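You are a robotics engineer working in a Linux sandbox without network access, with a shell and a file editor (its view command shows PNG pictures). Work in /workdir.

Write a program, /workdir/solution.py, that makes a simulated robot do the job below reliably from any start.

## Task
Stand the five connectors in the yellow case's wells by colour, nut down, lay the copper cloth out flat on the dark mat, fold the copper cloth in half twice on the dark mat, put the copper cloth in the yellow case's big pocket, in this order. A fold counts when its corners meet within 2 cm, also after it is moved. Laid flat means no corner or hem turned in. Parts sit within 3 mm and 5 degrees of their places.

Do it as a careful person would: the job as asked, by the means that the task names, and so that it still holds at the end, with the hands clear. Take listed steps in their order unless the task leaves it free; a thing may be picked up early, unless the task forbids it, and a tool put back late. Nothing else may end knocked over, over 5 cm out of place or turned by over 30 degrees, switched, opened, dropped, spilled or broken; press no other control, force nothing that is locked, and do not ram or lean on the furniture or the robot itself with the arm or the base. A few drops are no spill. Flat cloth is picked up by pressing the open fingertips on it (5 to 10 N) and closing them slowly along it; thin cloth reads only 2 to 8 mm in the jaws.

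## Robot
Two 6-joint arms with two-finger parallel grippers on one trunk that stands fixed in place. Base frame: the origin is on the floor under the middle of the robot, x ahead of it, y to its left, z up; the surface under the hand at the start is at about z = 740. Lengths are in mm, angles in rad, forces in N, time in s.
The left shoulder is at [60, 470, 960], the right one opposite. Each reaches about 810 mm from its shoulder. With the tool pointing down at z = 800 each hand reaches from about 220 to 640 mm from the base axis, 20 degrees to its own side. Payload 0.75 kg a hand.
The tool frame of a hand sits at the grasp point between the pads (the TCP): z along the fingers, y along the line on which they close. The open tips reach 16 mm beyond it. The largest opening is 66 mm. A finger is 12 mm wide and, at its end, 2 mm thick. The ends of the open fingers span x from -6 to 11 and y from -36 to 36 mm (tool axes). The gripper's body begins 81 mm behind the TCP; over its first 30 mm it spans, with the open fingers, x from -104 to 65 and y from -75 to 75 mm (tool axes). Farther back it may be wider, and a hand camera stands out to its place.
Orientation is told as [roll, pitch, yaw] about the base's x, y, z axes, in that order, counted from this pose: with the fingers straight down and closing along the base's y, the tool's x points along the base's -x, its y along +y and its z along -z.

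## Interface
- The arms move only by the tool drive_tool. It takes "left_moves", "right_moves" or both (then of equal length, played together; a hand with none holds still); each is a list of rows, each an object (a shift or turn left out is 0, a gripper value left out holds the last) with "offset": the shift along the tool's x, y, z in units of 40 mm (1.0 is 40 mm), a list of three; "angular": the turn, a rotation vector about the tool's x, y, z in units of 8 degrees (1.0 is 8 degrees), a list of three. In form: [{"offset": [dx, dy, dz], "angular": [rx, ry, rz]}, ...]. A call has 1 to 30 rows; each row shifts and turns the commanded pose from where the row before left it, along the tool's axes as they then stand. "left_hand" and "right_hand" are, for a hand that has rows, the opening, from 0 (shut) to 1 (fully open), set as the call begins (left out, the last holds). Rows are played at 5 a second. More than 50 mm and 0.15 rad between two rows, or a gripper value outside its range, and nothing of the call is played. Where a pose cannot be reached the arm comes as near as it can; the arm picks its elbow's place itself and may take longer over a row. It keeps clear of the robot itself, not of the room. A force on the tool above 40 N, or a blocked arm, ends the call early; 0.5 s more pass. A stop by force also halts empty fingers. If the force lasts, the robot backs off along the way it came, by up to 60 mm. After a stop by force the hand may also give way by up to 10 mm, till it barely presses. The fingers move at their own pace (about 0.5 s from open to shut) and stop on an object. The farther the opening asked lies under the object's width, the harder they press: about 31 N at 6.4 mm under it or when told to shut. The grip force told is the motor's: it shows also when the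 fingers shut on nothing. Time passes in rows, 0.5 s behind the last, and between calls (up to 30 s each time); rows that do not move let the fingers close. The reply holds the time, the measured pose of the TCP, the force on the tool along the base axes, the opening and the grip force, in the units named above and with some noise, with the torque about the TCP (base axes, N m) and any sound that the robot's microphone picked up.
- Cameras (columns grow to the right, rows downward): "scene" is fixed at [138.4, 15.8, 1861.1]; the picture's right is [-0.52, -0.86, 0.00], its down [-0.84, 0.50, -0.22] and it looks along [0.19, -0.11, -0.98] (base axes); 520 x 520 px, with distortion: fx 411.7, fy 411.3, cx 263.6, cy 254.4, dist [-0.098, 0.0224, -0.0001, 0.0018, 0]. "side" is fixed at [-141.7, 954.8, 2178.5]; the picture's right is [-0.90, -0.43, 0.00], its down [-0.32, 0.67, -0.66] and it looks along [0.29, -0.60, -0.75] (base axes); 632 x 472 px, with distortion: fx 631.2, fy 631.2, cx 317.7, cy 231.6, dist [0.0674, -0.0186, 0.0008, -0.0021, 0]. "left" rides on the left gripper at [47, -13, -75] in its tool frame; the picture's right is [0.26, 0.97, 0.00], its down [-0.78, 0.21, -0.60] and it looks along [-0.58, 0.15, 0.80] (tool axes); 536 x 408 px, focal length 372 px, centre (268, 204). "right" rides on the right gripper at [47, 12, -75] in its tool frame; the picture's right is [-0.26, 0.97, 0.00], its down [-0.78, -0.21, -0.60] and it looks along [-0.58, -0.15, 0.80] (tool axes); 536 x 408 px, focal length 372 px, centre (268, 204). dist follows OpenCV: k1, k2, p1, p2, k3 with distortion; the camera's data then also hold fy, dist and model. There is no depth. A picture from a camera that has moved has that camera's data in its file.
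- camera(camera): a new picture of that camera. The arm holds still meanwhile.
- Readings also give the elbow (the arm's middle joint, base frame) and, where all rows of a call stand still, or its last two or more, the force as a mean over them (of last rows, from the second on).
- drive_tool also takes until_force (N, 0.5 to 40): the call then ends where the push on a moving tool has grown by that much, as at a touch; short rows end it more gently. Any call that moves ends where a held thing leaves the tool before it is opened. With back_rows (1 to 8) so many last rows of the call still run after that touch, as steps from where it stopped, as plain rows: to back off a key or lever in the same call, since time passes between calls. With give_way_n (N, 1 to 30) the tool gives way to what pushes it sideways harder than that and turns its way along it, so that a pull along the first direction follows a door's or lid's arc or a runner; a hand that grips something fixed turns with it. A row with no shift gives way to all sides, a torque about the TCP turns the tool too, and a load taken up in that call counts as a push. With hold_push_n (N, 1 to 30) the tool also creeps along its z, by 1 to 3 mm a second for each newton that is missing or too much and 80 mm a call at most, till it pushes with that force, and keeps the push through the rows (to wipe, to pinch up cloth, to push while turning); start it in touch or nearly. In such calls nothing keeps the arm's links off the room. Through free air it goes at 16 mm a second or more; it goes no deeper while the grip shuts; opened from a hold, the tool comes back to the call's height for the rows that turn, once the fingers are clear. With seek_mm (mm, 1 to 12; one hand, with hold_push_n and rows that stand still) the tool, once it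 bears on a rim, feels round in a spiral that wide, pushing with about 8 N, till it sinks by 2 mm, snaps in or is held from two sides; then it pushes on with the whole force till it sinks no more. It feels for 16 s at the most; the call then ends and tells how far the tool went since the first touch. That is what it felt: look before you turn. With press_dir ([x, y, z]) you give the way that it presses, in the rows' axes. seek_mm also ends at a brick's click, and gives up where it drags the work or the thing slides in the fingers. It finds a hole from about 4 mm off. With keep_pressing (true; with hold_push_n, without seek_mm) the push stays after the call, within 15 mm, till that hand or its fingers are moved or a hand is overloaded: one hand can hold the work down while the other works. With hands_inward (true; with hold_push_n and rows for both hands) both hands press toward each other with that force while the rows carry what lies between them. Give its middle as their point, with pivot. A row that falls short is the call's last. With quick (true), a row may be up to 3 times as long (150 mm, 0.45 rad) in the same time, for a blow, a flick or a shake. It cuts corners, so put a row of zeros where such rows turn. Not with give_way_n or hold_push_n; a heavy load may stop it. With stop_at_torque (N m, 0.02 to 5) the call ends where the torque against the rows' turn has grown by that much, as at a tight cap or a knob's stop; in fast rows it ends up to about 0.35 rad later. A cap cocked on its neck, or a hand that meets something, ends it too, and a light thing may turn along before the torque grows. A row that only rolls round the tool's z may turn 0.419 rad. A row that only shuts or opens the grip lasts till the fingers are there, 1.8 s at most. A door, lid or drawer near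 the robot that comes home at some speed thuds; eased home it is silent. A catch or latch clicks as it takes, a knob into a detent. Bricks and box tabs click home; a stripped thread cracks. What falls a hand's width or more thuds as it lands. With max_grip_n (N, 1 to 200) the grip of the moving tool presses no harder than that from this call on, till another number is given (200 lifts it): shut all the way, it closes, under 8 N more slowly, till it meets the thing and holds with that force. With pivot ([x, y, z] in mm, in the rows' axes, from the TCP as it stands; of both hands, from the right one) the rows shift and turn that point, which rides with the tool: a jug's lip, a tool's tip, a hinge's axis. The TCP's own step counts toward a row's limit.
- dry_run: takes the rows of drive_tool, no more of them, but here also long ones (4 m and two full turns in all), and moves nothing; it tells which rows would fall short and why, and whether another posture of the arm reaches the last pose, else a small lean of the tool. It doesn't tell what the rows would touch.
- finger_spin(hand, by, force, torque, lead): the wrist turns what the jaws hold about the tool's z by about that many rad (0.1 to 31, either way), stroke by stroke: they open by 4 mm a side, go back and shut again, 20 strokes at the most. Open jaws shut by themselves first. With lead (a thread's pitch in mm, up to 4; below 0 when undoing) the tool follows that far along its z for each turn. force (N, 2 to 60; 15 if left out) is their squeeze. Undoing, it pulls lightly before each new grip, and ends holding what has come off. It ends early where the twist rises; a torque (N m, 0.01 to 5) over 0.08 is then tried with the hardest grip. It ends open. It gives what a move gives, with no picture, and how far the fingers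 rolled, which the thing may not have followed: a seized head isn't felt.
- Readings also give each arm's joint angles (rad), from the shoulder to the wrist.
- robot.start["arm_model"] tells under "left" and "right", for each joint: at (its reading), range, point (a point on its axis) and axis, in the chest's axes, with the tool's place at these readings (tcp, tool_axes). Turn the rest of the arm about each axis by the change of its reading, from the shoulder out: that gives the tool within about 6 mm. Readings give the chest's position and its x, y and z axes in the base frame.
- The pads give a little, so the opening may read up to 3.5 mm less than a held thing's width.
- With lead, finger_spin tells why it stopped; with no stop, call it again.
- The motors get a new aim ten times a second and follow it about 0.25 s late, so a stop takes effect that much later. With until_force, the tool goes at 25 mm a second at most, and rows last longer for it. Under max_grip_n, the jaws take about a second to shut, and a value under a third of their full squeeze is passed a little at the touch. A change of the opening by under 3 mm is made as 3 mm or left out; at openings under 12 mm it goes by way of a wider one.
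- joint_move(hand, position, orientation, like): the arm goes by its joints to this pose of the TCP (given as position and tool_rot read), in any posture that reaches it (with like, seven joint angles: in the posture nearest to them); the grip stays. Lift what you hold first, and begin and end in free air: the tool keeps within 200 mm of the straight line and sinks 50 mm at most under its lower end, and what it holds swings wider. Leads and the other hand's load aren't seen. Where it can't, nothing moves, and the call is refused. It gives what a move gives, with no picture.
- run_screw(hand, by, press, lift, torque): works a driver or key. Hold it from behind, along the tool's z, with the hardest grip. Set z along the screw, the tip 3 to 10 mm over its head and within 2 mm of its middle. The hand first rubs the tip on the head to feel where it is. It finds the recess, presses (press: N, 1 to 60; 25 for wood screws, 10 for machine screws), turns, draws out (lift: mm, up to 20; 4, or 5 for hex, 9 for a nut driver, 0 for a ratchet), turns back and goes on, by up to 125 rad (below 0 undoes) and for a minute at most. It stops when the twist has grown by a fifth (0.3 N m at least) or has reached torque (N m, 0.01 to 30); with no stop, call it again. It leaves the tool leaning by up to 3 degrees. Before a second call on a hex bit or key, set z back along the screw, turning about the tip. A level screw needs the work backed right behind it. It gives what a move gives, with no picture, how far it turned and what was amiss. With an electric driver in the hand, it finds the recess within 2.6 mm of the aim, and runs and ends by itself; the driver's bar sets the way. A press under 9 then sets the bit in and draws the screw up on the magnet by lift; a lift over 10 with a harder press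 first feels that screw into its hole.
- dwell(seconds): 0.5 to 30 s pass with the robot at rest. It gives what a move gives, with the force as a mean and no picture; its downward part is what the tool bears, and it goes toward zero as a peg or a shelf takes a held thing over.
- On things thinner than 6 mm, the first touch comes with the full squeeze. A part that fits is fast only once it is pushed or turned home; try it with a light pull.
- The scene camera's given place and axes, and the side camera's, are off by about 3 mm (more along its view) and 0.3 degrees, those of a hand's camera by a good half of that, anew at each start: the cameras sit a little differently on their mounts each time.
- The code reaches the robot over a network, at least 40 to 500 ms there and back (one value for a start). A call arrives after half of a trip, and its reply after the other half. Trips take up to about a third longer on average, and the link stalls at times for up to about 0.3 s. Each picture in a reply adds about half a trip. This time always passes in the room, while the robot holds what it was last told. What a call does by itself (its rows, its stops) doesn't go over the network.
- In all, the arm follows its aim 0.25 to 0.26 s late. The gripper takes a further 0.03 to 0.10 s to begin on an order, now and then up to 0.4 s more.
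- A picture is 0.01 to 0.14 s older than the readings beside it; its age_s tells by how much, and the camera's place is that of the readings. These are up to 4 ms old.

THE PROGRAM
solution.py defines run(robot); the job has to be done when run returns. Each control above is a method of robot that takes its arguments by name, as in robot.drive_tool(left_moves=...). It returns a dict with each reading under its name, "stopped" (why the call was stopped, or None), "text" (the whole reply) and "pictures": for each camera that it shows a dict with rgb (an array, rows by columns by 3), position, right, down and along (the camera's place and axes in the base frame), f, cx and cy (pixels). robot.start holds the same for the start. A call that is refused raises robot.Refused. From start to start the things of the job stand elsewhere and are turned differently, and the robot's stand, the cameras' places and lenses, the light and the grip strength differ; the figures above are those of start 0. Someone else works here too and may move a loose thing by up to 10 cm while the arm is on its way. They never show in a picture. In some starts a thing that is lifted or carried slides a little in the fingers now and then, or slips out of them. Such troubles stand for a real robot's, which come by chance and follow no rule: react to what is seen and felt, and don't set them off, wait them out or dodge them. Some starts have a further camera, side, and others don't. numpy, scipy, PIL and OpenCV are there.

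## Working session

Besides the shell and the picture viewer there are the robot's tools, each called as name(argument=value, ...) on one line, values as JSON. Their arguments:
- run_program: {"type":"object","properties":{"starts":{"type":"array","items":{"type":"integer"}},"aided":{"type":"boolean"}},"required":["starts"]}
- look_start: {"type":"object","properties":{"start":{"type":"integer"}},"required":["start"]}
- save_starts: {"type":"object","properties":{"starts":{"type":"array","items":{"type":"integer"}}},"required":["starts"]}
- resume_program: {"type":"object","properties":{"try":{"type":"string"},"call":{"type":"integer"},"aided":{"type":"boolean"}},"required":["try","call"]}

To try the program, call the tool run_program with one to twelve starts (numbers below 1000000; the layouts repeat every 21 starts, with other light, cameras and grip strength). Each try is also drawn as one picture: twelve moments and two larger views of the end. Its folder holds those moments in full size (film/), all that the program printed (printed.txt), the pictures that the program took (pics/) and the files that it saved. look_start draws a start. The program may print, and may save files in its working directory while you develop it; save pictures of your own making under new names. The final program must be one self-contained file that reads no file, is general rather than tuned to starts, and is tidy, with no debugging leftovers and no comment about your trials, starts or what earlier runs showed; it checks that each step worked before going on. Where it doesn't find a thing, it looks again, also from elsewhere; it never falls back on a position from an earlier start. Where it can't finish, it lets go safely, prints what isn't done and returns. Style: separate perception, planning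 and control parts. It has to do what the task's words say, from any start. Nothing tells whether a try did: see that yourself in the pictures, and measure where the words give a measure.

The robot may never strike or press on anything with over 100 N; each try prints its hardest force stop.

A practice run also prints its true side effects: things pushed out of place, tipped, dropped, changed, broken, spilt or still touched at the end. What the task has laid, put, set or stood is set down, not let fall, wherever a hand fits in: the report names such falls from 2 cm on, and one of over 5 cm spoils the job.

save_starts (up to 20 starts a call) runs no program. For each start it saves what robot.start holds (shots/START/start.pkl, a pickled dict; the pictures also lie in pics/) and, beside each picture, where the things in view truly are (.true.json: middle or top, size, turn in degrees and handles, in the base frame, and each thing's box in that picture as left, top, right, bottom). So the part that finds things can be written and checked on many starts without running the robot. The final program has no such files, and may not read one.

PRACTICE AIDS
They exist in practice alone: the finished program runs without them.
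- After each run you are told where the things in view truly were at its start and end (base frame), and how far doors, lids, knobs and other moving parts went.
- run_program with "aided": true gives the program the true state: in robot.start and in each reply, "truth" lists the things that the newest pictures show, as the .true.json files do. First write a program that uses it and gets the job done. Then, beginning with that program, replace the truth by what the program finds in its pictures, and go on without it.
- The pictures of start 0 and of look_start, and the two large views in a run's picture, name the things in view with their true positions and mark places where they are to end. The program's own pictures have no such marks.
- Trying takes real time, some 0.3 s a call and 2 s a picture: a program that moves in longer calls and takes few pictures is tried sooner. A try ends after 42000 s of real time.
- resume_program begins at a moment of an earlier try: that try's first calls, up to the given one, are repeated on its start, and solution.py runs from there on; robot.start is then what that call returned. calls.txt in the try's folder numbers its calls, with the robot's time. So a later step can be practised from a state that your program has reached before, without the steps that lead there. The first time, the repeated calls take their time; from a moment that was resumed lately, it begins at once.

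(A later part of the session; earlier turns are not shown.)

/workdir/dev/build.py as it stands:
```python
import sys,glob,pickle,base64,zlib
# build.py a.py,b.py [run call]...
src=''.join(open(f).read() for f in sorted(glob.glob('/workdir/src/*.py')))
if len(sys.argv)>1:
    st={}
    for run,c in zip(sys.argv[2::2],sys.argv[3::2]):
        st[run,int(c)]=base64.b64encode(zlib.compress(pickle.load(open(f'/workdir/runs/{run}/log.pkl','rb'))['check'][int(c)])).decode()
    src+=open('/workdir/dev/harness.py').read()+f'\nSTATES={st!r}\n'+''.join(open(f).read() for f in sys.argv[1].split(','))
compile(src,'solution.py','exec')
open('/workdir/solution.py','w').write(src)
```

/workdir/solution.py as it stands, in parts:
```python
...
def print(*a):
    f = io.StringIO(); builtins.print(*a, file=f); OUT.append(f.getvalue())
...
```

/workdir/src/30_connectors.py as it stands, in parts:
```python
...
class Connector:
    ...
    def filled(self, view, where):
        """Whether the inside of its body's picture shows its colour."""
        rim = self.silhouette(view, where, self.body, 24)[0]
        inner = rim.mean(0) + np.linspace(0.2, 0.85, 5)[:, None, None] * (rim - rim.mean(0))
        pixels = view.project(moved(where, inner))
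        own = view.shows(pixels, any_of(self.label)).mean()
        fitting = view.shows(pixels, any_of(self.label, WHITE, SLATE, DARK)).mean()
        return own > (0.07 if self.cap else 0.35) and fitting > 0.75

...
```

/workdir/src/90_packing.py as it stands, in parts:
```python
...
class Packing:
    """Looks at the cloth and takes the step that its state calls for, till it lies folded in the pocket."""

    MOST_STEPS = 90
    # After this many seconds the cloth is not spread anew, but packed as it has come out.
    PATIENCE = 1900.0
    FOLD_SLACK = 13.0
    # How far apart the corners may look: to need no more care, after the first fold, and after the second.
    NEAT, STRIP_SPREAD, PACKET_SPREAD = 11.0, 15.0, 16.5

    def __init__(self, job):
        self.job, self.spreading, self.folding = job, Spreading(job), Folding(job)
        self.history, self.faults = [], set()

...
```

View /workdir/pics/a.png

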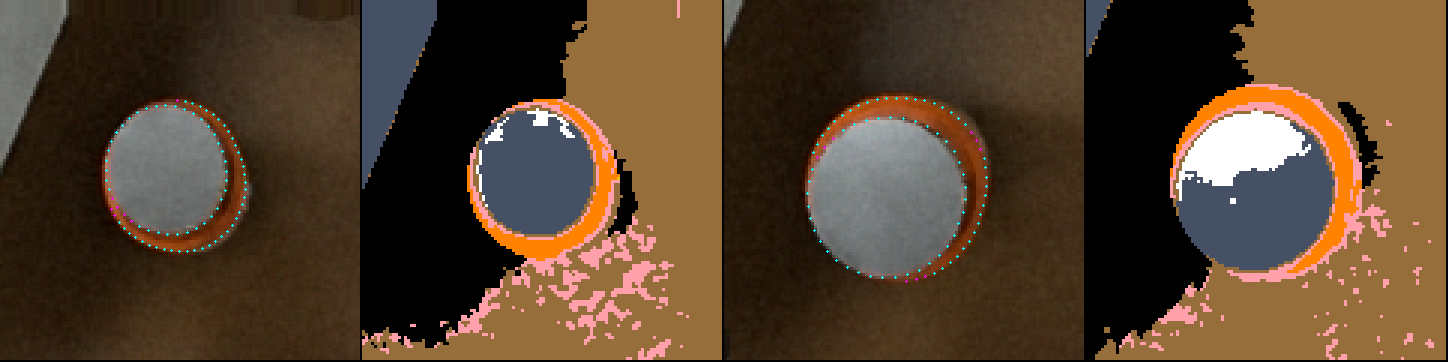

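```bash
cd /workdir; sed -i 's/own > (0.07 if self.cap else 0.35)/own > (0.02 if self.cap else 0.35)/' src/30_connectors.py; sed -i 's/PATIENCE = 1900.0/PATIENCE = 1600.0/' src/90_packing.py; cd dev; python3 t83.py | head -3; python3 build.py; python3 lint.py | tail -2; cd ..; wc solution.py; python3 -c "
import solution; print('ok')"; rm -rf __pycache__; cp -r src old/src_065
```

```text
055_start30 [ 228. -365.  740.] (array([ 228., -365.,  740.]), np.float64(0.9012345679012346))
055_start33 [ 484. -125.  750.] (array([ 482., -127.,  751.]), np.float64(0.75))
055_start29 [ 245. -599.  751.] (array([ 245., -599.,  752.]), np.float64(0.8275862068965517))
attrs? set()
long lines 0 of 2601
  2601  14262 124165 solution.py
ok
```

run_program(starts=[132,133,134,135,136,137,138,139,140,141,142,143], aided=false)

```text
start 132: the program ran to its end; ended at 753 s after 457 calls; force stops 0; side effects: none; picture: runs/065_start132/film.png
truly, at the start (base frame, mm): red attenuator middle [363.0, -630.0, 768.0], turned 31.0 degrees; orange attenuator middle [332.0, -526.0, 768.0], turned -166.0 degrees; blue attenuator middle [253.0, -270.0, 768.0], turned -111.0 degrees; white finned load middle [235.0, -417.0, 769.0], turned 37.0 degrees; green stub aerial middle [257.0, -331.0, 780.0], turned -91.0 degrees; copper cloth middle [365.0, 285.0, 761.0], its own corners [[471.0, 327.0, 760.0], [373.0, 290.0, 741.0], [246.0, 245.0, 741.0], [435.0, 310.0, 766.0]], 21% lying open; dark mat top [430.0, -30.0, 742.0], turned -90.0 degrees; yellow case's big pocket top [465.0, -375.0, 744.0], turned -90.0 degrees; yellow case middle [435.0, -375.0, 757.0], turned -90.0 degrees
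truly, at the end (base frame, mm): red attenuator middle [323.0, -289.0, 778.0], turned 138.0 degrees; orange attenuator middle [323.0, -330.0, 778.0], turned 177.0 degrees; blue attenuator middle [323.0, -371.0, 778.0], turned -46.0 degrees; white finned load middle [323.0, -419.0, 779.0], turned 35.0 degrees; green stub aerial middle [323.0, -461.0, 790.0], turned -16.0 degrees; copper cloth middle [458.0, -393.0, 748.0], its own corners [[379.0, -322.0, 762.0], [381.0, -324.0, 745.0], [379.0, -316.0, 746.0], [379.0, -315.0, 748.0]], 25% lying open; dark mat top [430.0, -30.0, 742.0], turned -90.0 degrees; yellow case's big pocket top [466.0, -375.0, 744.0], turned -90.0 degrees
   87 s: seat white
  125 s: seat blue
  156 s: seat orange
  192 s: seat red
  225 s: seat green
  268 s: open_out: the cloth covers 21% of its size
  440 s: lay_again: the cloth covers 94% of its size
  502 s: corners cut off by 1.6, 0.5, 2.1, 2.3 mm
  502 s: halve: the cloth covers 100% of its size
  567 s: corners 5.0 and 8.4 mm apart
  567 s: quarter: the cloth covers 52% of its size
  646 s: square_up: the cloth covers 26% of its size
  684 s: corners 19.5 mm apart, the top one off by [17. -9.]
  684 s: draw_top: the cloth covers 27% of its size
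  705 s: corners 13.8 mm apart, the top one off by [ -2. -12.]
  705 s: stow: the cloth covers 26% of its size
  750 s: corners 8.3 mm apart, the top one off by [ 3. -8.]
  753 s: done

start 133: the program ran to its end; ended at 1621 s after 927 calls; force stops 1, the hardest at 40 N; side effects: none; picture: runs/065_start133/film.png
truly, at the start (base frame, mm): red attenuator middle [284.0, -481.0, 768.0], turned 99.0 degrees; orange attenuator middle [291.0, -554.0, 768.0], turned 72.0 degrees; blue attenuator middle [291.0, -317.0, 768.0], turned 33.0 degrees; white finned load middle [342.0, -613.0, 769.0], turned 69.0 degrees; green stub aerial middle [286.0, -374.0, 780.0], turned -111.0 degrees; copper cloth middle [446.0, 298.0, 762.0], its own corners [[521.0, 363.0, 744.0], [442.0, 302.0, 741.0], [377.0, 201.0, 741.0], [519.0, 336.0, 742.0]], 19% lying open; dark mat top [480.0, -80.0, 742.0], turned -90.0 degrees; yellow case's big pocket top [515.0, -425.0, 744.0], turned -90.0 degrees; yellow case middle [485.0, -425.0, 757.0], turned -90.0 degrees
truly, at the end (base frame, mm): red attenuator middle [449.0, -153.0, 761.0], turned -174.0 degrees; orange attenuator middle [363.0, -376.0, 778.0], turned 12.0 degrees; blue attenuator middle [360.0, -417.0, 778.0], turned 55.0 degrees; white finned load middle [355.0, -464.0, 779.0], turned 67.0 degrees; green stub aerial middle [434.0, -166.0, 751.0], turned 58.0 degrees; copper cloth middle [452.0, -59.0, 746.0], its own corners [[300.0, -221.0, 751.0], [599.0, -219.0, 743.0], [615.0, 99.0, 743.0], [302.0, 88.0, 752.0]], 97% lying open; dark mat top [480.0, -80.0, 742.0], turned -90.0 degrees; yellow case's big pocket top [502.0, -433.0, 744.0], turned -95.0 degrees; yellow case middle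 [472.0, -430.0, 757.0], turned -95.0 degrees
   80 s: seat white
  135 s: seat blue
  175 s: seat orange
  214 s: seat red
  232 s: the hand was stopped on its way
  311 s: seat green
  440 s: the green connector does not go into its well
  486 s: stand_up red
  520 s: stand_up red
  548 s: stand_up red
  578 s: stand_up red
  607 s: stand_up red
  635 s: stand_up red
  664 s: stand_up red
  697 s: stand_up red
  726 s: stand_up red
  754 s: stand_up red
  783 s: stand_up red
  789 s: the red connector is not where it was
  828 s: stand_up green
  862 s: stand_up green
  900 s: stand_up green
  930 s: stand_up green
  947 s: the hand was stopped on its way
  977 s: stand_up red
 1016 s: open_out: the cloth covers 17% of its size
 1149 s: lay_again: the cloth covers 99% of its size
 1216 s: corners cut off by 11.6, 0.9, 1.0, 2.1 mm
 1216 s: smooth: the cloth covers 97% of its size
 1245 s: lay_again: the cloth covers 99% of its size
 1299 s: lay_again: the cloth covers 101% of its size
 1352 s: lay_again: the cloth covers 100% of its size
 1407 s: lay_again: the cloth covers 100% of its size
 1461 s: lay_again: the cloth covers 96% of its size
 1514 s: lay_again: the cloth covers 101% of its size
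 1567 s: lay_again: the cloth covers 97% of its size
 1620 s: not done: the green connector is not in its well; the red connector is not in its well; the cloth does not lie folded twice in the pocket

start 134: the program ran to its end; ended at 1660 s after 917 calls; force stops 0; side effects: none; picture: runs/065_start134/film.png
truly, at the start (base frame, mm): red attenuator middle [316.0, -553.0, 768.0], turned 145.0 degrees; orange attenuator middle [228.0, -382.0, 768.0], turned -102.0 degrees; blue attenuator middle [251.0, -270.0, 768.0], turned -72.0 degrees; white finned load middle [248.0, -507.0, 769.0], turned -63.0 degrees; green stub aerial middle [252.0, -315.0, 780.0], turned -121.0 degrees; copper cloth middle [384.0, 288.0, 761.0], its own corners [[430.0, 375.0, 753.0], [382.0, 299.0, 741.0], [318.0, 186.0, 741.0], [440.0, 307.0, 748.0]], 20% lying open; dark mat top [430.0, -30.0, 742.0], turned -90.0 degrees; yellow case's big pocket top [465.0, -375.0, 744.0], turned -90.0 degrees; yellow case middle [435.0, -375.0, 757.0], turned -90.0 degrees
truly, at the end (base frame, mm): red attenuator middle [321.0, -289.0, 778.0], turned -112.0 degrees; orange attenuator middle [320.0, -331.0, 778.0], turned -24.0 degrees; blue attenuator middle [320.0, -371.0, 778.0], turned -73.0 degrees; white finned load middle [320.0, -419.0, 779.0], turned -63.0 degrees; green stub aerial middle [320.0, -462.0, 790.0], turned -53.0 degrees; copper cloth middle [429.0, -13.0, 746.0], its own corners [[268.0, -166.0, 746.0], [280.0, 131.0, 757.0], [596.0, 136.0, 743.0], [545.0, -155.0, 758.0]], 91% lying open; dark mat top [430.0, -30.0, 742.0], turned -90.0 degrees; yellow case's big pocket top [464.0, -375.0, 744.0], turned -90.0 degrees
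   92 s: seat white
  131 s: seat blue
  172 s: seat orange
  207 s: seat red
  244 s: seat green
  286 s: open_out: the cloth covers 19% of its size
  420 s: lay_again: the cloth covers 74% of its size
  474 s: lay_again: the cloth covers 71% of its size
  540 s: corners cut off by 1.6, 0.5, 3.3, 1.6 mm
  540 s: halve: the cloth covers 102% of its size
  586 s: corners 2.3 and 5.7 mm apart
  586 s: quarter: the cloth covers 53% of its size
  665 s: square_up: the cloth covers 26% of its size
  704 s: corners 23.3 mm apart, the top one off by [  5. -22.]
  704 s: fetch: the cloth covers 26% of its size
  746 s: open_out: the cloth covers 40% of its size
  872 s: lay_again: the cloth covers 83% of its size
  926 s: lay_again: the cloth covers 95% of its size
  991 s: corners cut off by 0.7, 8.9, 1.6, 0.6 mm
  991 s: smooth: the cloth covers 103% of its size
 1032 s: corners cut off by 0.8, 9.0, 1.2, 0.5 mm
 1032 s: lay_again: the cloth covers 104% of its size
 1099 s: corners cut off by 9.9, 2.2, 0.5, 6.4 mm
 1099 s: smooth: the cloth covers 102% of its size
 1140 s: corners cut off by 7.0, 2.0, 0.5, 5.9 mm
 1140 s: halve: the cloth covers 103% of its size
 1205 s: corners 9.7 and 21.9 mm apart
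 1205 s: fetch: the cloth covers 53% of its size
 1249 s: open_out: the cloth covers 28% of its size
 1386 s: corners cut off by 11.7, 5.2, 0.5, 2.0 mm
 1386 s: smooth: the cloth covers 103% of its size
 1442 s: corners cut off by 6.7, 2.1, 0.0, 1.4 mm
 1442 s: halve: the cloth covers 105% of its size
 1490 s: corners 7.7 and 20.5 mm apart
 1490 s: fetch: the cloth covers 54% of its size
 1536 s: open_out: the cloth covers 28% of its size
 1660 s: not done: the cloth does not lie folded twice in the pocket

start 135: the program ran to its end; ended at 1836 s after 1006 calls; force stops 0; side effects: none; picture: runs/065_start135/film.png
truly, at the start (base frame, mm): red attenuator middle [290.0, -597.0, 768.0], turned -3.0 degrees; orange attenuator middle [230.0, -367.0, 768.0], turned 110.0 degrees; blue attenuator middle [242.0, -275.0, 768.0], turned -104.0 degrees; white finned load middle [339.0, -549.0, 769.0], turned -81.0 degrees; green stub aerial middle [232.0, -323.0, 780.0], turned -105.0 degrees; copper cloth middle [467.0, 310.0, 759.0], its own corners [[514.0, 401.0, 744.0], [465.0, 325.0, 741.0], [407.0, 205.0, 741.0], [538.0, 373.0, 741.0]], 23% lying open; dark mat top [430.0, -30.0, 742.0], turned -90.0 degrees; yellow case's big pocket top [465.0, -375.0, 744.0], turned -90.0 degrees; yellow case middle [435.0, -375.0, 757.0], turned -90.0 degrees
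truly, at the end (base frame, mm): red attenuator middle [320.0, -291.0, 778.0], turned 117.0 degrees; orange attenuator middle [321.0, -332.0, 778.0], turned -120.0 degrees; blue attenuator middle [321.0, -374.0, 778.0], turned -74.0 degrees; white finned load middle [322.0, -421.0, 779.0], turned -79.0 degrees; green stub aerial middle [322.0, -463.0, 790.0], turned 165.0 degrees; copper cloth middle [460.0, -391.0, 749.0], its own corners [[376.0, -343.0, 762.0], [388.0, -321.0, 755.0], [377.0, -323.0, 753.0], [380.0, -325.0, 750.0]], 26% lying open; dark mat top [430.0, -30.0, 742.0], turned -90.0 degrees; yellow case's big pocket top [465.0, -375.0, 744.0], turned -90.0 degrees
   92 s: seat white
  129 s: seat blue
  188 s: seat orange
  235 s: seat red
  251 s: the hand was stopped on its way
  262 s: seat green
  310 s: seat red
  362 s: open_out: the cloth covers 22% of its size
  513 s: open_out: the cloth covers 48% of its size
  656 s: corners cut off by 0.5, 0.5, 9.7, 0.5 mm
  656 s: smooth: the cloth covers 103% of its size
  701 s: corners cut off by 0.4, 0.0, 3.5, -0.0 mm
  701 s: halve: the cloth covers 103% of its size
  749 s: corners 16.0 and 3.1 mm apart
  749 s: fetch: the cloth covers 53% of its size
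  798 s: open_out: the cloth covers 30% of its size
  910 s: stopped in row 5 (right hand): the held thing left the tool; the commanded pose is now the measured one
  922 s: open_out: the cloth covers 40% of its size
 1096 s: the way is blocked
 1106 s: fetch: the cloth covers 62% of its size
 1152 s: open_out: the cloth covers 37% of its size
 1282 s: lay_again: the cloth covers 82% of its size
 1348 s: corners cut off by 15.8, 0.3, 2.9, 2.1 mm
 1348 s: smooth: the cloth covers 102% of its size
 1391 s: corners cut off by 11.5, 0.5, 3.0, 2.4 mm
 1391 s: lay_again: the cloth covers 103% of its size
 1459 s: corners cut off by 2.0, 3.3, 3.9, 15.6 mm
 1459 s: smooth: the cloth covers 102% of its size
 1502 s: corners cut off by 2.9, 3.6, 3.5, 10.2 mm
 1502 s: lay_again: the cloth covers 104% of its size
 1570 s: corners cut off by 15.1, 1.0, 4.7, 2.0 mm
 1570 s: smooth: the cloth covers 104% of its size
 1614 s: corners cut off by 11.2, 0.4, 4.1, 2.5 mm
 1614 s: halve: the cloth covers 103% of its size
 1663 s: corners 15.2 and 5.7 mm apart
 1663 s: quarter: the cloth covers 53% of its size
 1743 s: square_up: the cloth covers 26% of its size
 1784 s: corners 24.7 mm apart, the top one off by [ -1. -22.]
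 1784 s: stow: the cloth covers 26% of its size
 1832 s: corners 23.8 mm apart, the top one off by [ -3. -22.]
 1836 s: not done: a corner of the cloth was turned in; the corners of the first fold do not meet; the corners of the second fold do not meet

start 136: the program ran to its end; ended at 1376 s after 688 calls; force stops 0; side effects: none; picture: runs/065_start136/film.png
truly, at the start (base frame, mm): red attenuator middle [260.0, -393.0, 768.0], turned -94.0 degrees; orange attenuator middle [312.0, -530.0, 768.0], turned 177.0 degrees; blue attenuator middle [239.0, -267.0, 768.0], turned -89.0 degrees; white finned load middle [295.0, -594.0, 769.0], turned 68.0 degrees; green stub aerial middle [258.0, -348.0, 780.0], turned -85.0 degrees; copper cloth middle [457.0, 287.0, 759.0], its own corners [[514.0, 366.0, 754.0], [463.0, 298.0, 741.0], [391.0, 175.0, 743.0], [511.0, 325.0, 747.0]], 21% lying open; dark mat top [430.0, -30.0, 742.0], turned -90.0 degrees; yellow case's big pocket top [465.0, -375.0, 744.0], turned -90.0 degrees; yellow case middle [435.0, -375.0, 757.0], turned -90.0 degrees
truly, at the end (base frame, mm): red attenuator middle [322.0, -290.0, 778.0], turned -95.0 degrees; orange attenuator middle [321.0, -331.0, 778.0], turned -84.0 degrees; blue attenuator middle [321.0, -372.0, 778.0], turned -7.0 degrees; white finned load middle [322.0, -419.0, 779.0], turned 67.0 degrees; green stub aerial middle [322.0, -462.0, 790.0], turned -8.0 degrees; copper cloth middle [458.0, -395.0, 748.0], its own corners [[380.0, -321.0, 745.0], [383.0, -314.0, 745.0], [391.0, -317.0, 757.0], [393.0, -322.0, 762.0]], 26% lying open; dark mat top [430.0, -30.0, 742.0], turned -90.0 degrees; yellow case's big pocket top [465.0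, -375.0, 744.0], turned -90.0 degrees
  104 s: seat white
  159 s: seat blue
  207 s: seat orange
  252 s: seat red
  297 s: seat green
  358 s: open_out: the cloth covers 20% of its size
  524 s: corners cut off by 2.5, 10.1, 1.0, 1.7 mm
  524 s: smooth: the cloth covers 100% of its size
  573 s: corners cut off by 2.6, 12.9, 0.9, 1.7 mm
  573 s: lay_again: the cloth covers 101% of its size
  649 s: corners cut off by 3.1, 12.4, 0.5, 1.4 mm
  649 s: smooth: the cloth covers 103% of its size
  698 s: corners cut off by 3.0, 13.1, 0.9, 1.8 mm
  698 s: lay_again: the cloth covers 103% of its size
  772 s: corners cut off by 2.6, 13.1, 1.0, 5.6 mm
  772 s: smooth: the cloth covers 103% of its size
  822 s: corners cut off by 2.9, 12.1, 0.4, 5.5 mm
  822 s: lay_again: the cloth covers 105% of its size
  901 s: corners cut off by 8.8, 0.5, 9.5, 5.5 mm
  901 s: smooth: the cloth covers 103% of its size
  951 s: corners cut off by 8.9, 0.0, 7.5, 4.2 mm
  951 s: lay_again: the cloth covers 103% of its size
 1028 s: corners cut off by 1.6, 8.4, 3.3, 11.4 mm
 1028 s: smooth: the cloth covers 103% of its size
 1101 s: corners cut off by 2.6, 5.9, 3.4, 2.5 mm
 1101 s: halve: the cloth covers 103% of its size
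 1153 s: corners 14.6 and 6.4 mm apart
 1153 s: quarter: the cloth covers 53% of its size
 1244 s: square_up: the cloth covers 27% of its size
 1289 s: corners 24.2 mm apart, the top one off by [22. -9.]
 1289 s: draw_top: the cloth covers 27% of its size
 1318 s: corners 15.8 mm apart, the top one off by [  7. -14.]
 1318 s: stow: the cloth covers 26% of its size
 1372 s: corners 15.5 mm apart, the top one off by [11. -9.]
 1376 s: done

start 137: the program ran to its end; ended at 1683 s after 988 calls; force stops 0; side effects: none; picture: runs/065_start137/film.png
truly, at the start (base frame, mm): red attenuator middle [337.0, -535.0, 768.0], turned -47.0 degrees; orange attenuator middle [243.0, -434.0, 768.0], turned 10.0 degrees; blue attenuator middle [241.0, -276.0, 768.0], turned -82.0 degrees; white finned load middle [252.0, -500.0, 769.0], turned -94.0 degrees; green stub aerial middle [251.0, -335.0, 780.0], turned -102.0 degrees; copper cloth middle [482.0, 248.0, 759.0], its own corners [[527.0, 341.0, 746.0], [482.0, 265.0, 741.0], [417.0, 141.0, 743.0], [543.0, 295.0, 741.0]], 22% lying open; dark mat top [430.0, -30.0, 742.0], turned -90.0 degrees; yellow case's big pocket top [465.0, -375.0, 744.0], turned -90.0 degrees; yellow case middle [435.0, -375.0, 757.0], turned -90.0 degrees
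truly, at the end (base frame, mm): red attenuator middle [321.0, -289.0, 778.0], turned 52.0 degrees; orange attenuator middle [320.0, -330.0, 778.0], turned 95.0 degrees; blue attenuator middle [321.0, -371.0, 778.0], turned 5.0 degrees; white finned load middle [321.0, -418.0, 779.0], turned -94.0 degrees; green stub aerial middle [321.0, -461.0, 790.0], turned -43.0 degrees; copper cloth middle [375.0, 35.0, 747.0], its own corners [[279.0, -158.0, 754.0], [282.0, 135.0, 749.0], [582.0, 146.0, 758.0], [269.0, 123.0, 753.0]], 50% lying open; dark mat top [430.0, -30.0, 742.0], turned -90.0 degrees; yellow case's big pocket top [464.0, -374.0, 744.0], turned -90.0 degrees
   88 s: seat white
  123 s: seat blue
  166 s: seat orange
  200 s: seat red
  235 s: seat green
  276 s: open_out: the cloth covers 20% of its size
  416 s: corners cut off by 0.0, 15.3, 0.6, 3.8 mm
  416 s: smooth: the cloth covers 101% of its size
  458 s: corners cut off by 0.5, 13.1, 0.8, 2.7 mm
  458 s: lay_again: the cloth covers 102% of its size
  523 s: corners cut off by 19.1, 0.0, 6.7, 4.3 mm
  523 s: smooth: the cloth covers 102% of its size
  585 s: corners cut off by 5.9, 0.4, 5.4, 5.1 mm
  585 s: halve: the cloth covers 103% of its size
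  648 s: corners 21.5 and 16.1 mm apart
  648 s: fetch: the cloth covers 53% of its size
  691 s: open_out: the cloth covers 30% of its size
  843 s: corners cut off by 1.8, 1.6, 1.3, 11.5 mm
  843 s: smooth: the cloth covers 100% of its size
  883 s: corners cut off by 0.8, 0.9, 1.1, 11.9 mm
  883 s: lay_again: the cloth covers 102% of its size
  946 s: corners cut off by 7.2, 0.0, 5.0, 4.7 mm
  946 s: smooth: the cloth covers 103% of its size
  987 s: corners cut off by 2.4, 0.0, 26.6, 4.1 mm
  987 s: lay_again: the cloth covers 100% of its size
 1049 s: corners cut off by 12.7, 0.4, 4.4, 0.9 mm
 1049 s: smooth: the cloth covers 104% of its size
 1089 s: corners cut off by 21.5, 0.0, 5.8, 2.2 mm
 1089 s: lay_again: the cloth covers 101% of its size
 1154 s: corners cut off by 0.5, 8.1, 0.5, 12.0 mm
 1154 s: smooth: the cloth covers 102% of its size
 1214 s: corners cut off by 0.1, 1.1, 0.0, 11.5 mm
 1214 s: lay_again: the cloth covers 104% of its size
 1278 s: corners cut off by 0.7, -0.0, 9.1, 5.2 mm
 1278 s: smooth: the cloth covers 102% of its size
 1319 s: corners cut off by 1.6, 0.5, 0.7, 4.9 mm
 1319 s: halve: the cloth covers 104% of its size
 1366 s: corners 7.2 and 3.5 mm apart
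 1366 s: quarter: the cloth covers 52% of its size
 1441 s: square_up: the cloth covers 27% of its size
 1479 s: corners 24.7 mm apart, the top one off by [21. -0.]
 1479 s: draw_top: the cloth covers 27% of its size
 1500 s: corners 17.2 mm apart, the top one off by [ -2. -16.]
 1500 s: fetch: the cloth covers 28% of its size
 1540 s: open_out: the cloth covers 32% of its size
 1683 s: not done: the cloth does not lie folded twice in the pocket

start 138: the program ran to its end; ended at 1807 s after 1078 calls; force stops 1, the hardest at 41 N; side effects: none; picture: runs/065_start138/film.png
truly, at the start (base frame, mm): red attenuator middle [469.0, -588.0, 768.0], turned -82.0 degrees; orange attenuator middle [304.0, -462.0, 768.0], turned -126.0 degrees; blue attenuator middle [280.0, -304.0, 768.0], turned -98.0 degrees; white finned load middle [301.0, -533.0, 769.0], turned 56.0 degrees; green stub aerial middle [291.0, -406.0, 780.0], turned -31.0 degrees; copper cloth middle [393.0, 267.0, 758.0], its own corners [[489.0, 307.0, 744.0], [394.0, 281.0, 741.0], [291.0, 200.0, 741.0], [454.0, 246.0, 741.0]], 21% lying open; dark mat top [480.0, -30.0, 742.0], turned -90.0 degrees; yellow case's big pocket top [515.0, -375.0, 744.0], turned -90.0 degrees; yellow case middle [485.0, -375.0, 757.0], turned -90.0 degrees
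truly, at the end (base frame, mm): red attenuator middle [369.0, -290.0, 778.0], turned 23.0 degrees; orange attenuator middle [369.0, -331.0, 778.0], turned -130.0 degrees; blue attenuator middle [368.0, -371.0, 778.0], turned -52.0 degrees; white finned load middle [368.0, -419.0, 779.0], turned 55.0 degrees; green stub aerial middle [366.0, -462.0, 790.0], turned -136.0 degrees; copper cloth middle [505.0, -395.0, 748.0], its own corners [[429.0, -319.0, 746.0], [431.0, -319.0, 745.0], [425.0, -327.0, 761.0], [435.0, -326.0, 758.0]], 27% lying open; dark mat top [480.0, -30.0, 742.0], turned -90.0 degrees; yellow case's big pocket top [512.0, -377.0, 744.0], turned -91.0 degrees
   88 s: seat white
  128 s: seat blue
  142 s: the hand was stopped on its way
  164 s: seat orange
  200 s: seat red
  234 s: seat green
  283 s: seat blue
  325 s: open_out: the cloth covers 19% of its size
  503 s: open_out: the cloth covers 48% of its size
  574 s: no second corner shows
  580 s: fetch: the cloth covers 32% of its size
  621 s: open_out: the cloth covers 50% of its size
  691 s: no second corner shows
  696 s: open_out: the cloth covers 29% of its size
  831 s: corners cut off by 8.9, 0.9, 0.0, 0.8 mm
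  831 s: halve: the cloth covers 104% of its size
  875 s: corners 13.1 and 3.7 mm apart
  875 s: quarter: the cloth covers 53% of its size
  948 s: square_up: the cloth covers 27% of its size
  986 s: corners 38.7 mm apart, the top one off by [21.  1.]
  986 s: draw_top: the cloth covers 27% of its size
 1008 s: corners 20.1 mm apart, the top one off by [  5. -19.]
 1008 s: fetch: the cloth covers 26% of its size
 1047 s: open_out: the cloth covers 27% of its size
 1166 s: lay_again: the cloth covers 79% of its size
 1209 s: the way is blocked
 1220 s: open_out: the cloth covers 55% of its size
 1342 s: lay_again: the cloth covers 90% of its size
 1391 s: lay_again: the cloth covers 93% of its size
 1456 s: lay_again: the cloth covers 100% of its size
 1518 s: corners cut off by 9.7, 1.5, 6.7, 3.9 mm
 1518 s: smooth: the cloth covers 103% of its size
 1580 s: corners cut off by 1.9, 1.7, 5.9, 2.8 mm
 1580 s: halve: the cloth covers 102% of its size
 1624 s: corners 11.0 and 4.7 mm apart
 1624 s: quarter: the cloth covers 53% of its size
 1698 s: square_up: the cloth covers 27% of its size
 1735 s: corners 20.5 mm apart, the top one off by [17. -6.]
 1735 s: draw_top: the cloth covers 26% of its size
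 1758 s: corners 18.8 mm apart, the top one off by [ -5. -10.]
 1758 s: stow: the cloth covers 26% of its size
 1804 s: corners 9.1 mm apart, the top one off by [-1. -8.]
 1807 s: not done: the corners of the second fold do not meet

start 139: the program ran to its end; ended at 1894 s after 967 calls; force stops 0; side effects: none; picture: runs/065_start139/film.png
truly, at the start (base frame, mm): red attenuator middle [382.0, -639.0, 768.0], turned 45.0 degrees; orange attenuator middle [238.0, -474.0, 768.0], turned -114.0 degrees; blue attenuator middle [256.0, -267.0, 768.0], turned -92.0 degrees; white finned load middle [406.0, -537.0, 769.0], turned 21.0 degrees; green stub aerial middle [242.0, -375.0, 780.0], turned -101.0 degrees; copper cloth middle [429.0, 324.0, 758.0], its own corners [[467.0, 413.0, 741.0], [422.0, 339.0, 741.0], [369.0, 225.0, 741.0], [512.0, 363.0, 742.0]], 22% lying open; dark mat top [430.0, -30.0, 742.0], turned -90.0 degrees; yellow case's big pocket top [465.0, -375.0, 744.0], turned -90.0 degrees; yellow case middle [435.0, -375.0, 757.0], turned -90.0 degrees
truly, at the end (base frame, mm): red attenuator middle [323.0, -291.0, 778.0], turned 158.0 degrees; orange attenuator middle [324.0, -332.0, 778.0], turned -34.0 degrees; blue attenuator middle [324.0, -373.0, 778.0], turned -24.0 degrees; white finned load middle [324.0, -420.0, 779.0], turned 22.0 degrees; green stub aerial middle [324.0, -464.0, 790.0], turned 165.0 degrees; copper cloth middle [463.0, -390.0, 748.0], its own corners [[388.0, -310.0, 751.0], [404.0, -320.0, 760.0], [393.0, -315.0, 769.0], [391.0, -312.0, 748.0]], 27% lying open; dark mat top [430.0, -30.0, 742.0], turned -90.0 degrees; yellow case's big pocket top [467.0, -376.0, 744.0],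 turned -90.0 degrees
  101 s: seat white
  151 s: seat blue
  189 s: seat orange
  230 s: seat red
  271 s: seat green
  335 s: open_out: the cloth covers 19% of its size
  479 s: lay_again: the cloth covers 95% of its size
  551 s: corners cut off by 9.4, 1.7, 0.5, 3.0 mm
  551 s: smooth: the cloth covers 103% of its size
  597 s: corners cut off by 6.5, 1.4, 0.0, 3.4 mm
  597 s: halve: the cloth covers 104% of its size
  649 s: corners 10.5 and 10.3 mm apart
  649 s: quarter: the cloth covers 54% of its size
  737 s: square_up: the cloth covers 27% of its size
  780 s: corners 19.3 mm apart, the top one off by [ -1. -15.]
  780 s: fetch: the cloth covers 27% of its size
  829 s: open_out: the cloth covers 31% of its size
  981 s: corners cut off by 0.1, 7.5, 0.5, 0.8 mm
  981 s: smooth: the cloth covers 102% of its size
 1029 s: corners cut off by 0.0, 0.2, 0.0, 0.8 mm
 1029 s: halve: the cloth covers 104% of its size
 1081 s: corners 8.7 and 3.1 mm apart
 1081 s: quarter: the cloth covers 54% of its size
 1170 s: square_up: the cloth covers 28% of its size
 1209 s: fetch: the cloth covers 26% of its size
 1259 s: open_out: the cloth covers 16% of its size
 1505 s: lay_again: the cloth covers 85% of its size
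 1576 s: corners cut off by 3.0, 0.7, 10.9, 0.3 mm
 1576 s: smooth: the cloth covers 103% of its size
 1624 s: corners cut off by 3.6, 0.2, 14.2, 0.3 mm
 1624 s: halve: the cloth covers 104% of its size
 1674 s: corners 3.5 and 6.1 mm apart
 1674 s: quarter: the cloth covers 53% of its size
 1766 s: square_up: the cloth covers 27% of its size
 1810 s: corners 21.9 mm apart, the top one off by [ 18. -12.]
 1810 s: draw_top: the cloth covers 27% of its size
 1837 s: corners 14.0 mm apart, the top one off by [  7. -12.]
 1837 s: stow: the cloth covers 27% of its size
 1890 s: corners 14.5 mm apart, the top one off by [  7. -13.]
 1894 s: not done: a corner of the cloth was turned in

start 140: the program ran to its end; ended at 907 s after 542 calls; force stops 0; side effects: none; picture: runs/065_start140/film.png
truly, at the start (base frame, mm): red attenuator middle [244.0, -377.0, 768.0], turned -74.0 degrees; orange attenuator middle [248.0, -592.0, 768.0], turned -97.0 degrees; blue attenuator middle [243.0, -326.0, 768.0], turned -105.0 degrees; white finned load middle [352.0, -581.0, 769.0], turned -120.0 degrees; green stub aerial middle [245.0, -510.0, 780.0], turned 135.0 degrees; copper cloth middle [427.0, 292.0, 763.0], its own corners [[503.0, 345.0, 752.0], [426.0, 291.0, 741.0], [346.0, 194.0, 741.0], [490.0, 332.0, 756.0]], 19% lying open; dark mat top [430.0, -80.0, 742.0], turned -90.0 degrees; yellow case's big pocket top [465.0, -425.0, 744.0], turned -90.0 degrees; yellow case middle [435.0, -425.0, 757.0], turned -90.0 degrees
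truly, at the end (base frame, mm): red attenuator middle [324.0, -336.0, 778.0], turned 10.0 degrees; orange attenuator middle [324.0, -376.0, 778.0], turned -167.0 degrees; blue attenuator middle [324.0, -417.0, 778.0], turned -18.0 degrees; white finned load middle [324.0, -464.0, 779.0], turned -118.0 degrees; green stub aerial middle [324.0, -508.0, 790.0], turned 48.0 degrees; copper cloth middle [460.0, -435.0, 748.0], its own corners [[381.0, -360.0, 745.0], [388.0, -358.0, 751.0], [381.0, -359.0, 752.0], [385.0, -366.0, 762.0]], 27% lying open; dark mat top [430.0, -80.0, 742.0], turned -90.0 degrees; yellow case's big pocket top [467.0, -421.0, 744.0], turned -90.0 degrees; yellow case middle [437.0, -421.0, 757.0], turned -90.0 degrees
   86 s: seat white
  124 s: seat blue
  158 s: seat orange
  195 s: seat red
  236 s: seat green
  284 s: open_out: the cloth covers 18% of its size
  424 s: corners cut off by 2.0, 8.8, 1.3, 10.2 mm
  424 s: smooth: the cloth covers 102% of its size
  486 s: corners cut off by 2.4, 1.7, 0.8, 16.6 mm
  486 s: lay_again: the cloth covers 101% of its size
  549 s: corners cut off by 14.5, 0.0, 8.4, 4.1 mm
  549 s: smooth: the cloth covers 101% of its size
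  610 s: corners cut off by 10.6, 0.0, 1.5, 2.0 mm
  610 s: lay_again: the cloth covers 103% of its size
  673 s: corners cut off by 0.5, 2.4, 1.4, 3.1 mm
  673 s: halve: the cloth covers 104% of its size
  718 s: corners 5.0 and 6.2 mm apart
  718 s: quarter: the cloth covers 53% of its size
  798 s: square_up: the cloth covers 27% of its size
  837 s: corners 17.1 mm apart, the top one off by [15. -6.]
  837 s: draw_top: the cloth covers 27% of its size
  860 s: corners 8.6 mm apart, the top one off by [ 7. -2.]
  860 s: stow: the cloth covers 27% of its size
  904 s: corners 10.1 mm apart, the top one off by [ 9. -4.]
  907 s: done

start 141: the program ran to its end; ended at 1604 s after 787 calls; force stops 0; side effects: none; picture: runs/065_start141/film.png
truly, at the start (base frame, mm): red attenuator middle [328.0, -551.0, 768.0], turned 79.0 degrees; orange attenuator middle [241.0, -596.0, 768.0], turned 32.0 degrees; blue attenuator middle [259.0, -270.0, 768.0], turned 103.0 degrees; white finned load middle [235.0, -507.0, 769.0], turned -177.0 degrees; green stub aerial middle [228.0, -436.0, 780.0], turned -93.0 degrees; copper cloth middle [465.0, 301.0, 760.0], its own corners [[541.0, 359.0, 752.0], [465.0, 313.0, 741.0], [378.0, 219.0, 741.0], [533.0, 324.0, 741.0]], 19% lying open; dark mat top [430.0, -30.0, 742.0], turned -90.0 degrees; yellow case's big pocket top [465.0, -375.0, 744.0], turned -90.0 degrees; yellow case middle [435.0, -375.0, 757.0], turned -90.0 degrees; leaflet middle [748.0, -94.0, 873.0], turned -90.0 degrees
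truly, at the end (base frame, mm): red attenuator middle [320.0, -287.0, 778.0], turned -177.0 degrees; orange attenuator middle [320.0, -328.0, 778.0], turned 117.0 degrees; blue attenuator middle [320.0, -369.0, 778.0], turned 103.0 degrees; white finned load middle [214.0, -507.0, 769.0], turned -174.0 degrees; green stub aerial middle [319.0, -459.0, 790.0], turned -95.0 degrees; copper cloth middle [360.0, 250.0, 752.0], its own corners [[351.0, 161.0, 753.0], [431.0, 79.0, 762.0], [329.0, 163.0, 745.0], [333.0, 317.0, 762.0]], 32% lying open; dark mat top [430.0, -30.0, 742.0], turned -90.0 degrees; yellow case's big pocket top [464.0, -373.0, 744.0], turned -90.0 degrees
  104 s: seat white
  128 s: the hand was stopped on its way
  152 s: seat blue
  207 s: seat orange
  250 s: seat red
  296 s: seat green
  345 s: seat white
  362 s: the hand was stopped on its way
  441 s: seat white
  441 s: the white connector is out of reach
  522 s: seat white
  522 s: the white connector is out of reach
  603 s: seat white
  603 s: the white connector is out of reach
  618 s: seat white
  618 s: the white connector is out of reach
  705 s: open_out: the cloth covers 19% of its size
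  893 s: corners cut off by 2.2, 13.6, 1.2, 0.4 mm
  893 s: smooth: the cloth covers 103% of its size
  943 s: corners cut off by 3.4, 15.0, 0.8, 0.8 mm
  943 s: lay_again: the cloth covers 104% of its size
 1017 s: corners cut off by 3.3, 8.0, 0.5, 0.4 mm
 1017 s: smooth: the cloth covers 104% of its size
 1065 s: corners cut off by 3.4, 13.3, 0.9, 0.0 mm
 1065 s: lay_again: the cloth covers 105% of its size
 1138 s: corners cut off by 3.1, 8.5, 0.8, 14.5 mm
 1138 s: smooth: the cloth covers 102% of its size
 1209 s: corners cut off by 2.2, 4.7, 0.8, 15.9 mm
 1209 s: lay_again: the cloth covers 104% of its size
 1285 s: corners cut off by 14.0, 0.5, 5.7, 1.3 mm
 1285 s: smooth: the cloth covers 103% of its size
 1357 s: corners cut off by 7.9, 0.0, 11.1, 0.7 mm
 1357 s: lay_again: the cloth covers 104% of its size
 1433 s: corners cut off by 1.5, 4.0, 0.3, 10.1 mm
 1433 s: smooth: the cloth covers 103% of its size
 1480 s: corners cut off by 0.9, 2.8, 0.0, 0.5 mm
 1480 s: halve: the cloth covers 105% of its size
 1534 s: corners 2.6 and 15.6 mm apart
 1534 s: fetch: the cloth covers 54% of its size
 1604 s: not done: the white connector is not in its well; the cloth does not lie folded twice in the pocket

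start 142: the program ran to its end; ended at 1386 s after 839 calls; force stops 0; side effects: none; picture: runs/065_start142/film.png
truly, at the start (base frame, mm): red attenuator middle [294.0, -476.0, 768.0], turned -116.0 degrees; orange attenuator middle [305.0, -538.0, 768.0], turned 105.0 degrees; blue attenuator middle [309.0, -394.0, 768.0], turned 91.0 degrees; white finned load middle [421.0, -603.0, 769.0], turned -90.0 degrees; green stub aerial middle [362.0, -641.0, 780.0], turned 141.0 degrees; copper cloth middle [434.0, 265.0, 760.0], its own corners [[520.0, 311.0, 750.0], [436.0, 270.0, 741.0], [339.0, 178.0, 741.0], [493.0, 279.0, 748.0]], 19% lying open; dark mat top [480.0, -80.0, 742.0], turned -90.0 degrees; yellow case's big pocket top [515.0, -425.0, 744.0], turned -90.0 degrees; yellow case middle [485.0, -425.0, 757.0], turned -90.0 degrees
truly, at the end (base frame, mm): red attenuator middle [372.0, -340.0, 778.0], turned -30.0 degrees; orange attenuator middle [371.0, -381.0, 778.0], turned 36.0 degrees; blue attenuator middle [371.0, -422.0, 778.0], turned 175.0 degrees; white finned load middle [371.0, -469.0, 779.0], turned -89.0 degrees; green stub aerial middle [371.0, -512.0, 790.0], turned 78.0 degrees; copper cloth middle [508.0, -445.0, 748.0], its own corners [[430.0, -376.0, 761.0], [430.0, -374.0, 748.0], [431.0, -371.0, 750.0], [426.0, -370.0, 750.0]], 26% lying open; dark mat top [480.0, -80.0, 742.0], turned -90.0 degrees; yellow case's big pocket top [514.0, -425.0, 744.0], turned -90.0 degrees; yellow case middle [484.0, -425.0, 757.0], turned -90.0 degrees
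   89 s: seat white
  137 s: seat blue
  176 s: seat orange
  212 s: seat red
  253 s: seat green
  292 s: open_out: the cloth covers 18% of its size
  486 s: lay_again: the cloth covers 84% of its size
  538 s: lay_again: the cloth covers 87% of its size
  590 s: lay_again: the cloth covers 99% of its size
  653 s: corners cut off by 0.8, 4.6, 6.3, 2.0 mm
  653 s: smooth: the cloth covers 104% of its size
  695 s: corners cut off by 0.3, 4.3, 15.3, 2.2 mm
  695 s: lay_again: the cloth covers 97% of its size
  760 s: corners cut off by 10.9, 5.5, 4.7, 5.7 mm
  760 s: smooth: the cloth covers 104% of its size
  814 s: corners cut off by 10.8, 3.2, 3.3, 3.6 mm
  814 s: lay_again: the cloth covers 104% of its size
  878 s: corners cut off by 2.4, 0.8, 0.4, 8.9 mm
  878 s: halve: the cloth covers 103% of its size
  922 s: corners 18.7 and 5.5 mm apart
  922 s: fetch: the cloth covers 52% of its size
  983 s: open_out: the cloth covers 35% of its size
 1117 s: corners cut off by 11.7, 0.3, 5.3, 0.7 mm
 1117 s: smooth: the cloth covers 103% of its size
 1178 s: corners cut off by 1.5, 0.3, 0.0, 1.0 mm
 1178 s: halve: the cloth covers 103% of its size
 1223 s: corners 7.9 and 6.4 mm apart
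 1223 s: quarter: the cloth covers 53% of its size
 1299 s: square_up: the cloth covers 26% of its size
 1337 s: corners 11.0 mm apart, the top one off by [ 6. -9.]
 1337 s: stow: the cloth covers 27% of its size
 1383 s: corners 7.9 mm apart, the top one off by [ 4. -7.]
 1386 s: done

start 143: the program ran to its end; ended at 645 s after 404 calls; force stops 0; side effects: none; picture: runs/065_start143/film.png
truly, at the start (base frame, mm): red attenuator middle [238.0, -486.0, 768.0], turned 147.0 degrees; orange attenuator middle [244.0, -547.0, 768.0], turned 110.0 degrees; blue attenuator middle [258.0, -327.0, 768.0], turned -118.0 degrees; white finned load middle [318.0, -577.0, 769.0], turned -95.0 degrees; green stub aerial middle [233.0, -383.0, 780.0], turned -77.0 degrees; copper cloth middle [446.0, 259.0, 759.0], its own corners [[481.0, 358.0, 755.0], [448.0, 268.0, 741.0], [406.0, 142.0, 741.0], [494.0, 313.0, 741.0]], 19% lying open; dark mat top [430.0, -80.0, 742.0], turned -90.0 degrees; yellow case's big pocket top [465.0, -425.0, 744.0], turned -90.0 degrees; yellow case middle [435.0, -425.0, 757.0], turned -90.0 degrees
truly, at the end (base frame, mm): red attenuator middle [322.0, -340.0, 778.0], turned -128.0 degrees; orange attenuator middle [322.0, -381.0, 778.0], turned -161.0 degrees; blue attenuator middle [322.0, -422.0, 778.0], turned 161.0 degrees; white finned load middle [323.0, -469.0, 779.0], turned -97.0 degrees; green stub aerial middle [322.0, -512.0, 790.0], turned -168.0 degrees; copper cloth middle [464.0, -444.0, 748.0], its own corners [[386.0, -371.0, 745.0], [389.0, -367.0, 746.0], [383.0, -365.0, 747.0], [391.0, -368.0, 749.0]], 27% lying open; dark mat top [430.0, -80.0, 742.0], turned -90.0 degrees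; yellow case's big pocket top [466.0, -425.0, 744.0], turned -90.0 degrees; yellow case middle [435.0, -425.0, 757.0], turned -90.0 degrees
   88 s: seat white
  124 s: seat blue
  163 s: seat orange
  204 s: seat red
  237 s: seat green
  278 s: open_out: the cloth covers 18% of its size
  416 s: corners cut off by 2.6, 1.3, 2.9, 1.5 mm
  416 s: halve: the cloth covers 103% of its size
  460 s: corners 8.7 and 3.9 mm apart
  460 s: quarter: the cloth covers 53% of its size
  536 s: square_up: the cloth covers 27% of its size
  574 s: corners 14.2 mm apart, the top one off by [13. -3.]
  574 s: draw_top: the cloth covers 27% of its size
  596 s: corners 7.9 mm apart, the top one off by [7. 2.]
  596 s: stow: the cloth covers 27% of its size
  642 s: corners 7.1 mm apart, the top one off by [ 6. -1.]
  645 s: done
```

```bash
cd /workdir; ls runs | tail -13; ls runs/065_start133; ls -la --time-style=full-iso runs/065_start1*/printed.txt; ls -la --time-style=full-iso solution.py
```

```text
064_start131
065_start132
065_start133
065_start134
065_start135
065_start136
065_start137
065_start138
065_start139
065_start140
065_start141
065_start142
065_start143
calls.txt
film
film.png
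pics
printed.txt
solution.py
-rw-r--r-- 1 agent agent  743 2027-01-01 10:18:55.741304373 +0000 runs/065_start132/printed.txt
-rw-r--r-- 1 agent agent 1370 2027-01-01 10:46:21.143776182 +0000 runs/065_start133/printed.txt
-rw-r--r-- 1 agent agent 1725 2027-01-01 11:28:46.019661895 +0000 runs/065_start134/printed.txt
-rw-r--r-- 1 agent agent 2026 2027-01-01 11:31:34.323654336 +0000 runs/065_start135/printed.txt
-rw-r--r-- 1 agent agent 1620 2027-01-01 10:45:20.315778914 +0000 runs/065_start136/printed.txt
-rw-r--r-- 1 agent agent 2217 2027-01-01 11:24:09.139674329 +0000 runs/065_start137/printed.txt
-rw-r--r-- 1 agent agent 1982 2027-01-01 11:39:52.289533610 +0000 runs/065_start138/printed.txt
-rw-r--r-- 1 agent agent 1898 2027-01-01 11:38:40.353046870 +0000 runs/065_start139/printed.txt
-rw-r--r-- 1 agent agent 1102 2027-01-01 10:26:56.979828464 +0000 runs/065_start140/printed.txt
-rw-r--r-- 1 agent agent 1738 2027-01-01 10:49:08.047768687 +0000 runs/065_start141/printed.txt
-rw-r--r-- 1 agent agent 1488 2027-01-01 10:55:53.110738147 +0000 runs/065_start142/printed.txt
-rw-r--r-- 1 agent agent  685 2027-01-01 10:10:22.240631971 +0000 runs/065_start143/printed.txt
-rw-r--r-- 1 agent agent 124165 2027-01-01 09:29:41.472087118 +0000 solution.py
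```

```bash
cd /workdir; ls runs/065_start136/pics | grep png | head -30 | tr '\n' ' '; ls runs/065_start136/pics | grep -c png; grep -c camera runs/065_start136/calls.txt; cat runs/065_start136/pics/020_*.json; echo; head -5 runs/065_start136/calls.txt; ls dev | tr '\n' ' '; for f in dev/e3[0-9].py dev/e4*.py; do echo "$f: $(grep -m2 '#' $f | tr '\n' ' ' | cut -c1-200)"; done; cat dev/e46.py
```

```text
000_left.png 000_right.png 000_scene.png 000_side.png 002_scene.png 003_scene.png 004_scene.png 007_left.png 009_left.png 012_left.png 014_left.png 017_left.png 019_left.png 023_left.png 027_right.png 030_right.png 032_right.png 035_right.png 037_right.png 040_right.png 042_right.png 045_right.png 048_right.png 052_right.png 055_right.png 058_right.png 061_right.png 075_right.png 081_right.png 096_right.png 154
150

1 4.4 s drive_tool
2 4.8 s camera
3 6.3 s camera
4 7.0 s camera
5 13.5 s drive_tool
base0.py build.py c2.py c3.py c4.py c5.py c6.py c7.py c8.py close.pkl common.py e1.py e10.py e11.py e12.py e13.py e14.py e15.py e16.py e17.py e18.py e19.py e2.py e20.py e3.py e30.py e31.py e32.py e33.py e34.py e4.py e40.py e41.py e42.py e43.py e44.py e45.py e46.py e5.py e6.py e7.py e8.py e9.py fake.py fits.pkl harness.py lib.py lint.py old2_35_cloth.py old2_80_cloth.py old_80_cloth.py r46.pkl res.sh src_v1 t1.py t10.py t11.py t12.py t13.py t14.py t15.py t16.py t17.py t18.py t19.py t2.py t20.py t21.py t22.py t23.py t24.py t25.py t26.py t27.py t28.py t29.py t3.py t30.py t31.py t32.py t33.py t34.py t35.py t36.py t37.py t38.py t39.py t4.py t40.py t41.py t42.py t43.py t44.py t45.py t46.py t47.py t48.py t49.py t5.py t50.py t51.py t52.py t53.py t54.py t55.py t56.py t57.py t58.py t59.py t6.py t60.py t61.py t62.py t63.py t64.py t65.py t66.py t67.py t68.py t69.py t7.py t70.py t71.py t72.py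 t73.py t74.py t75.py t76.py t77.py t78.py t79.py t8.py t80.py t81.py t82.py t83.py t84.py t9.py tile.py u.py vis0.py x1.py x2.py x3.py x4.py x5.py dev/e30.py: 
dev/e31.py: 
dev/e32.py: 
dev/e33.py: 
dev/e34.py: 
dev/e4.py: 
dev/e40.py: 
dev/e41.py: 
dev/e42.py: 
dev/e43.py: 
dev/e44.py: 
dev/e45.py: 
dev/e46.py: 
def experiment(job):
    LIMIT[0]=640; BY_TRUTH[0]=True
    try:
        job.survey(); print('mat',job.mat,'case',job.case)
        SUM.append('END%d'%Packing(job).run())
    except TimeUp: SUM.append('TIME')
    finally: builtins.print(*SUM,'t%d'%job.rig.readings['clock'])cat: 'runs/065_start136/pics/020_*.json': No such file or directory
```

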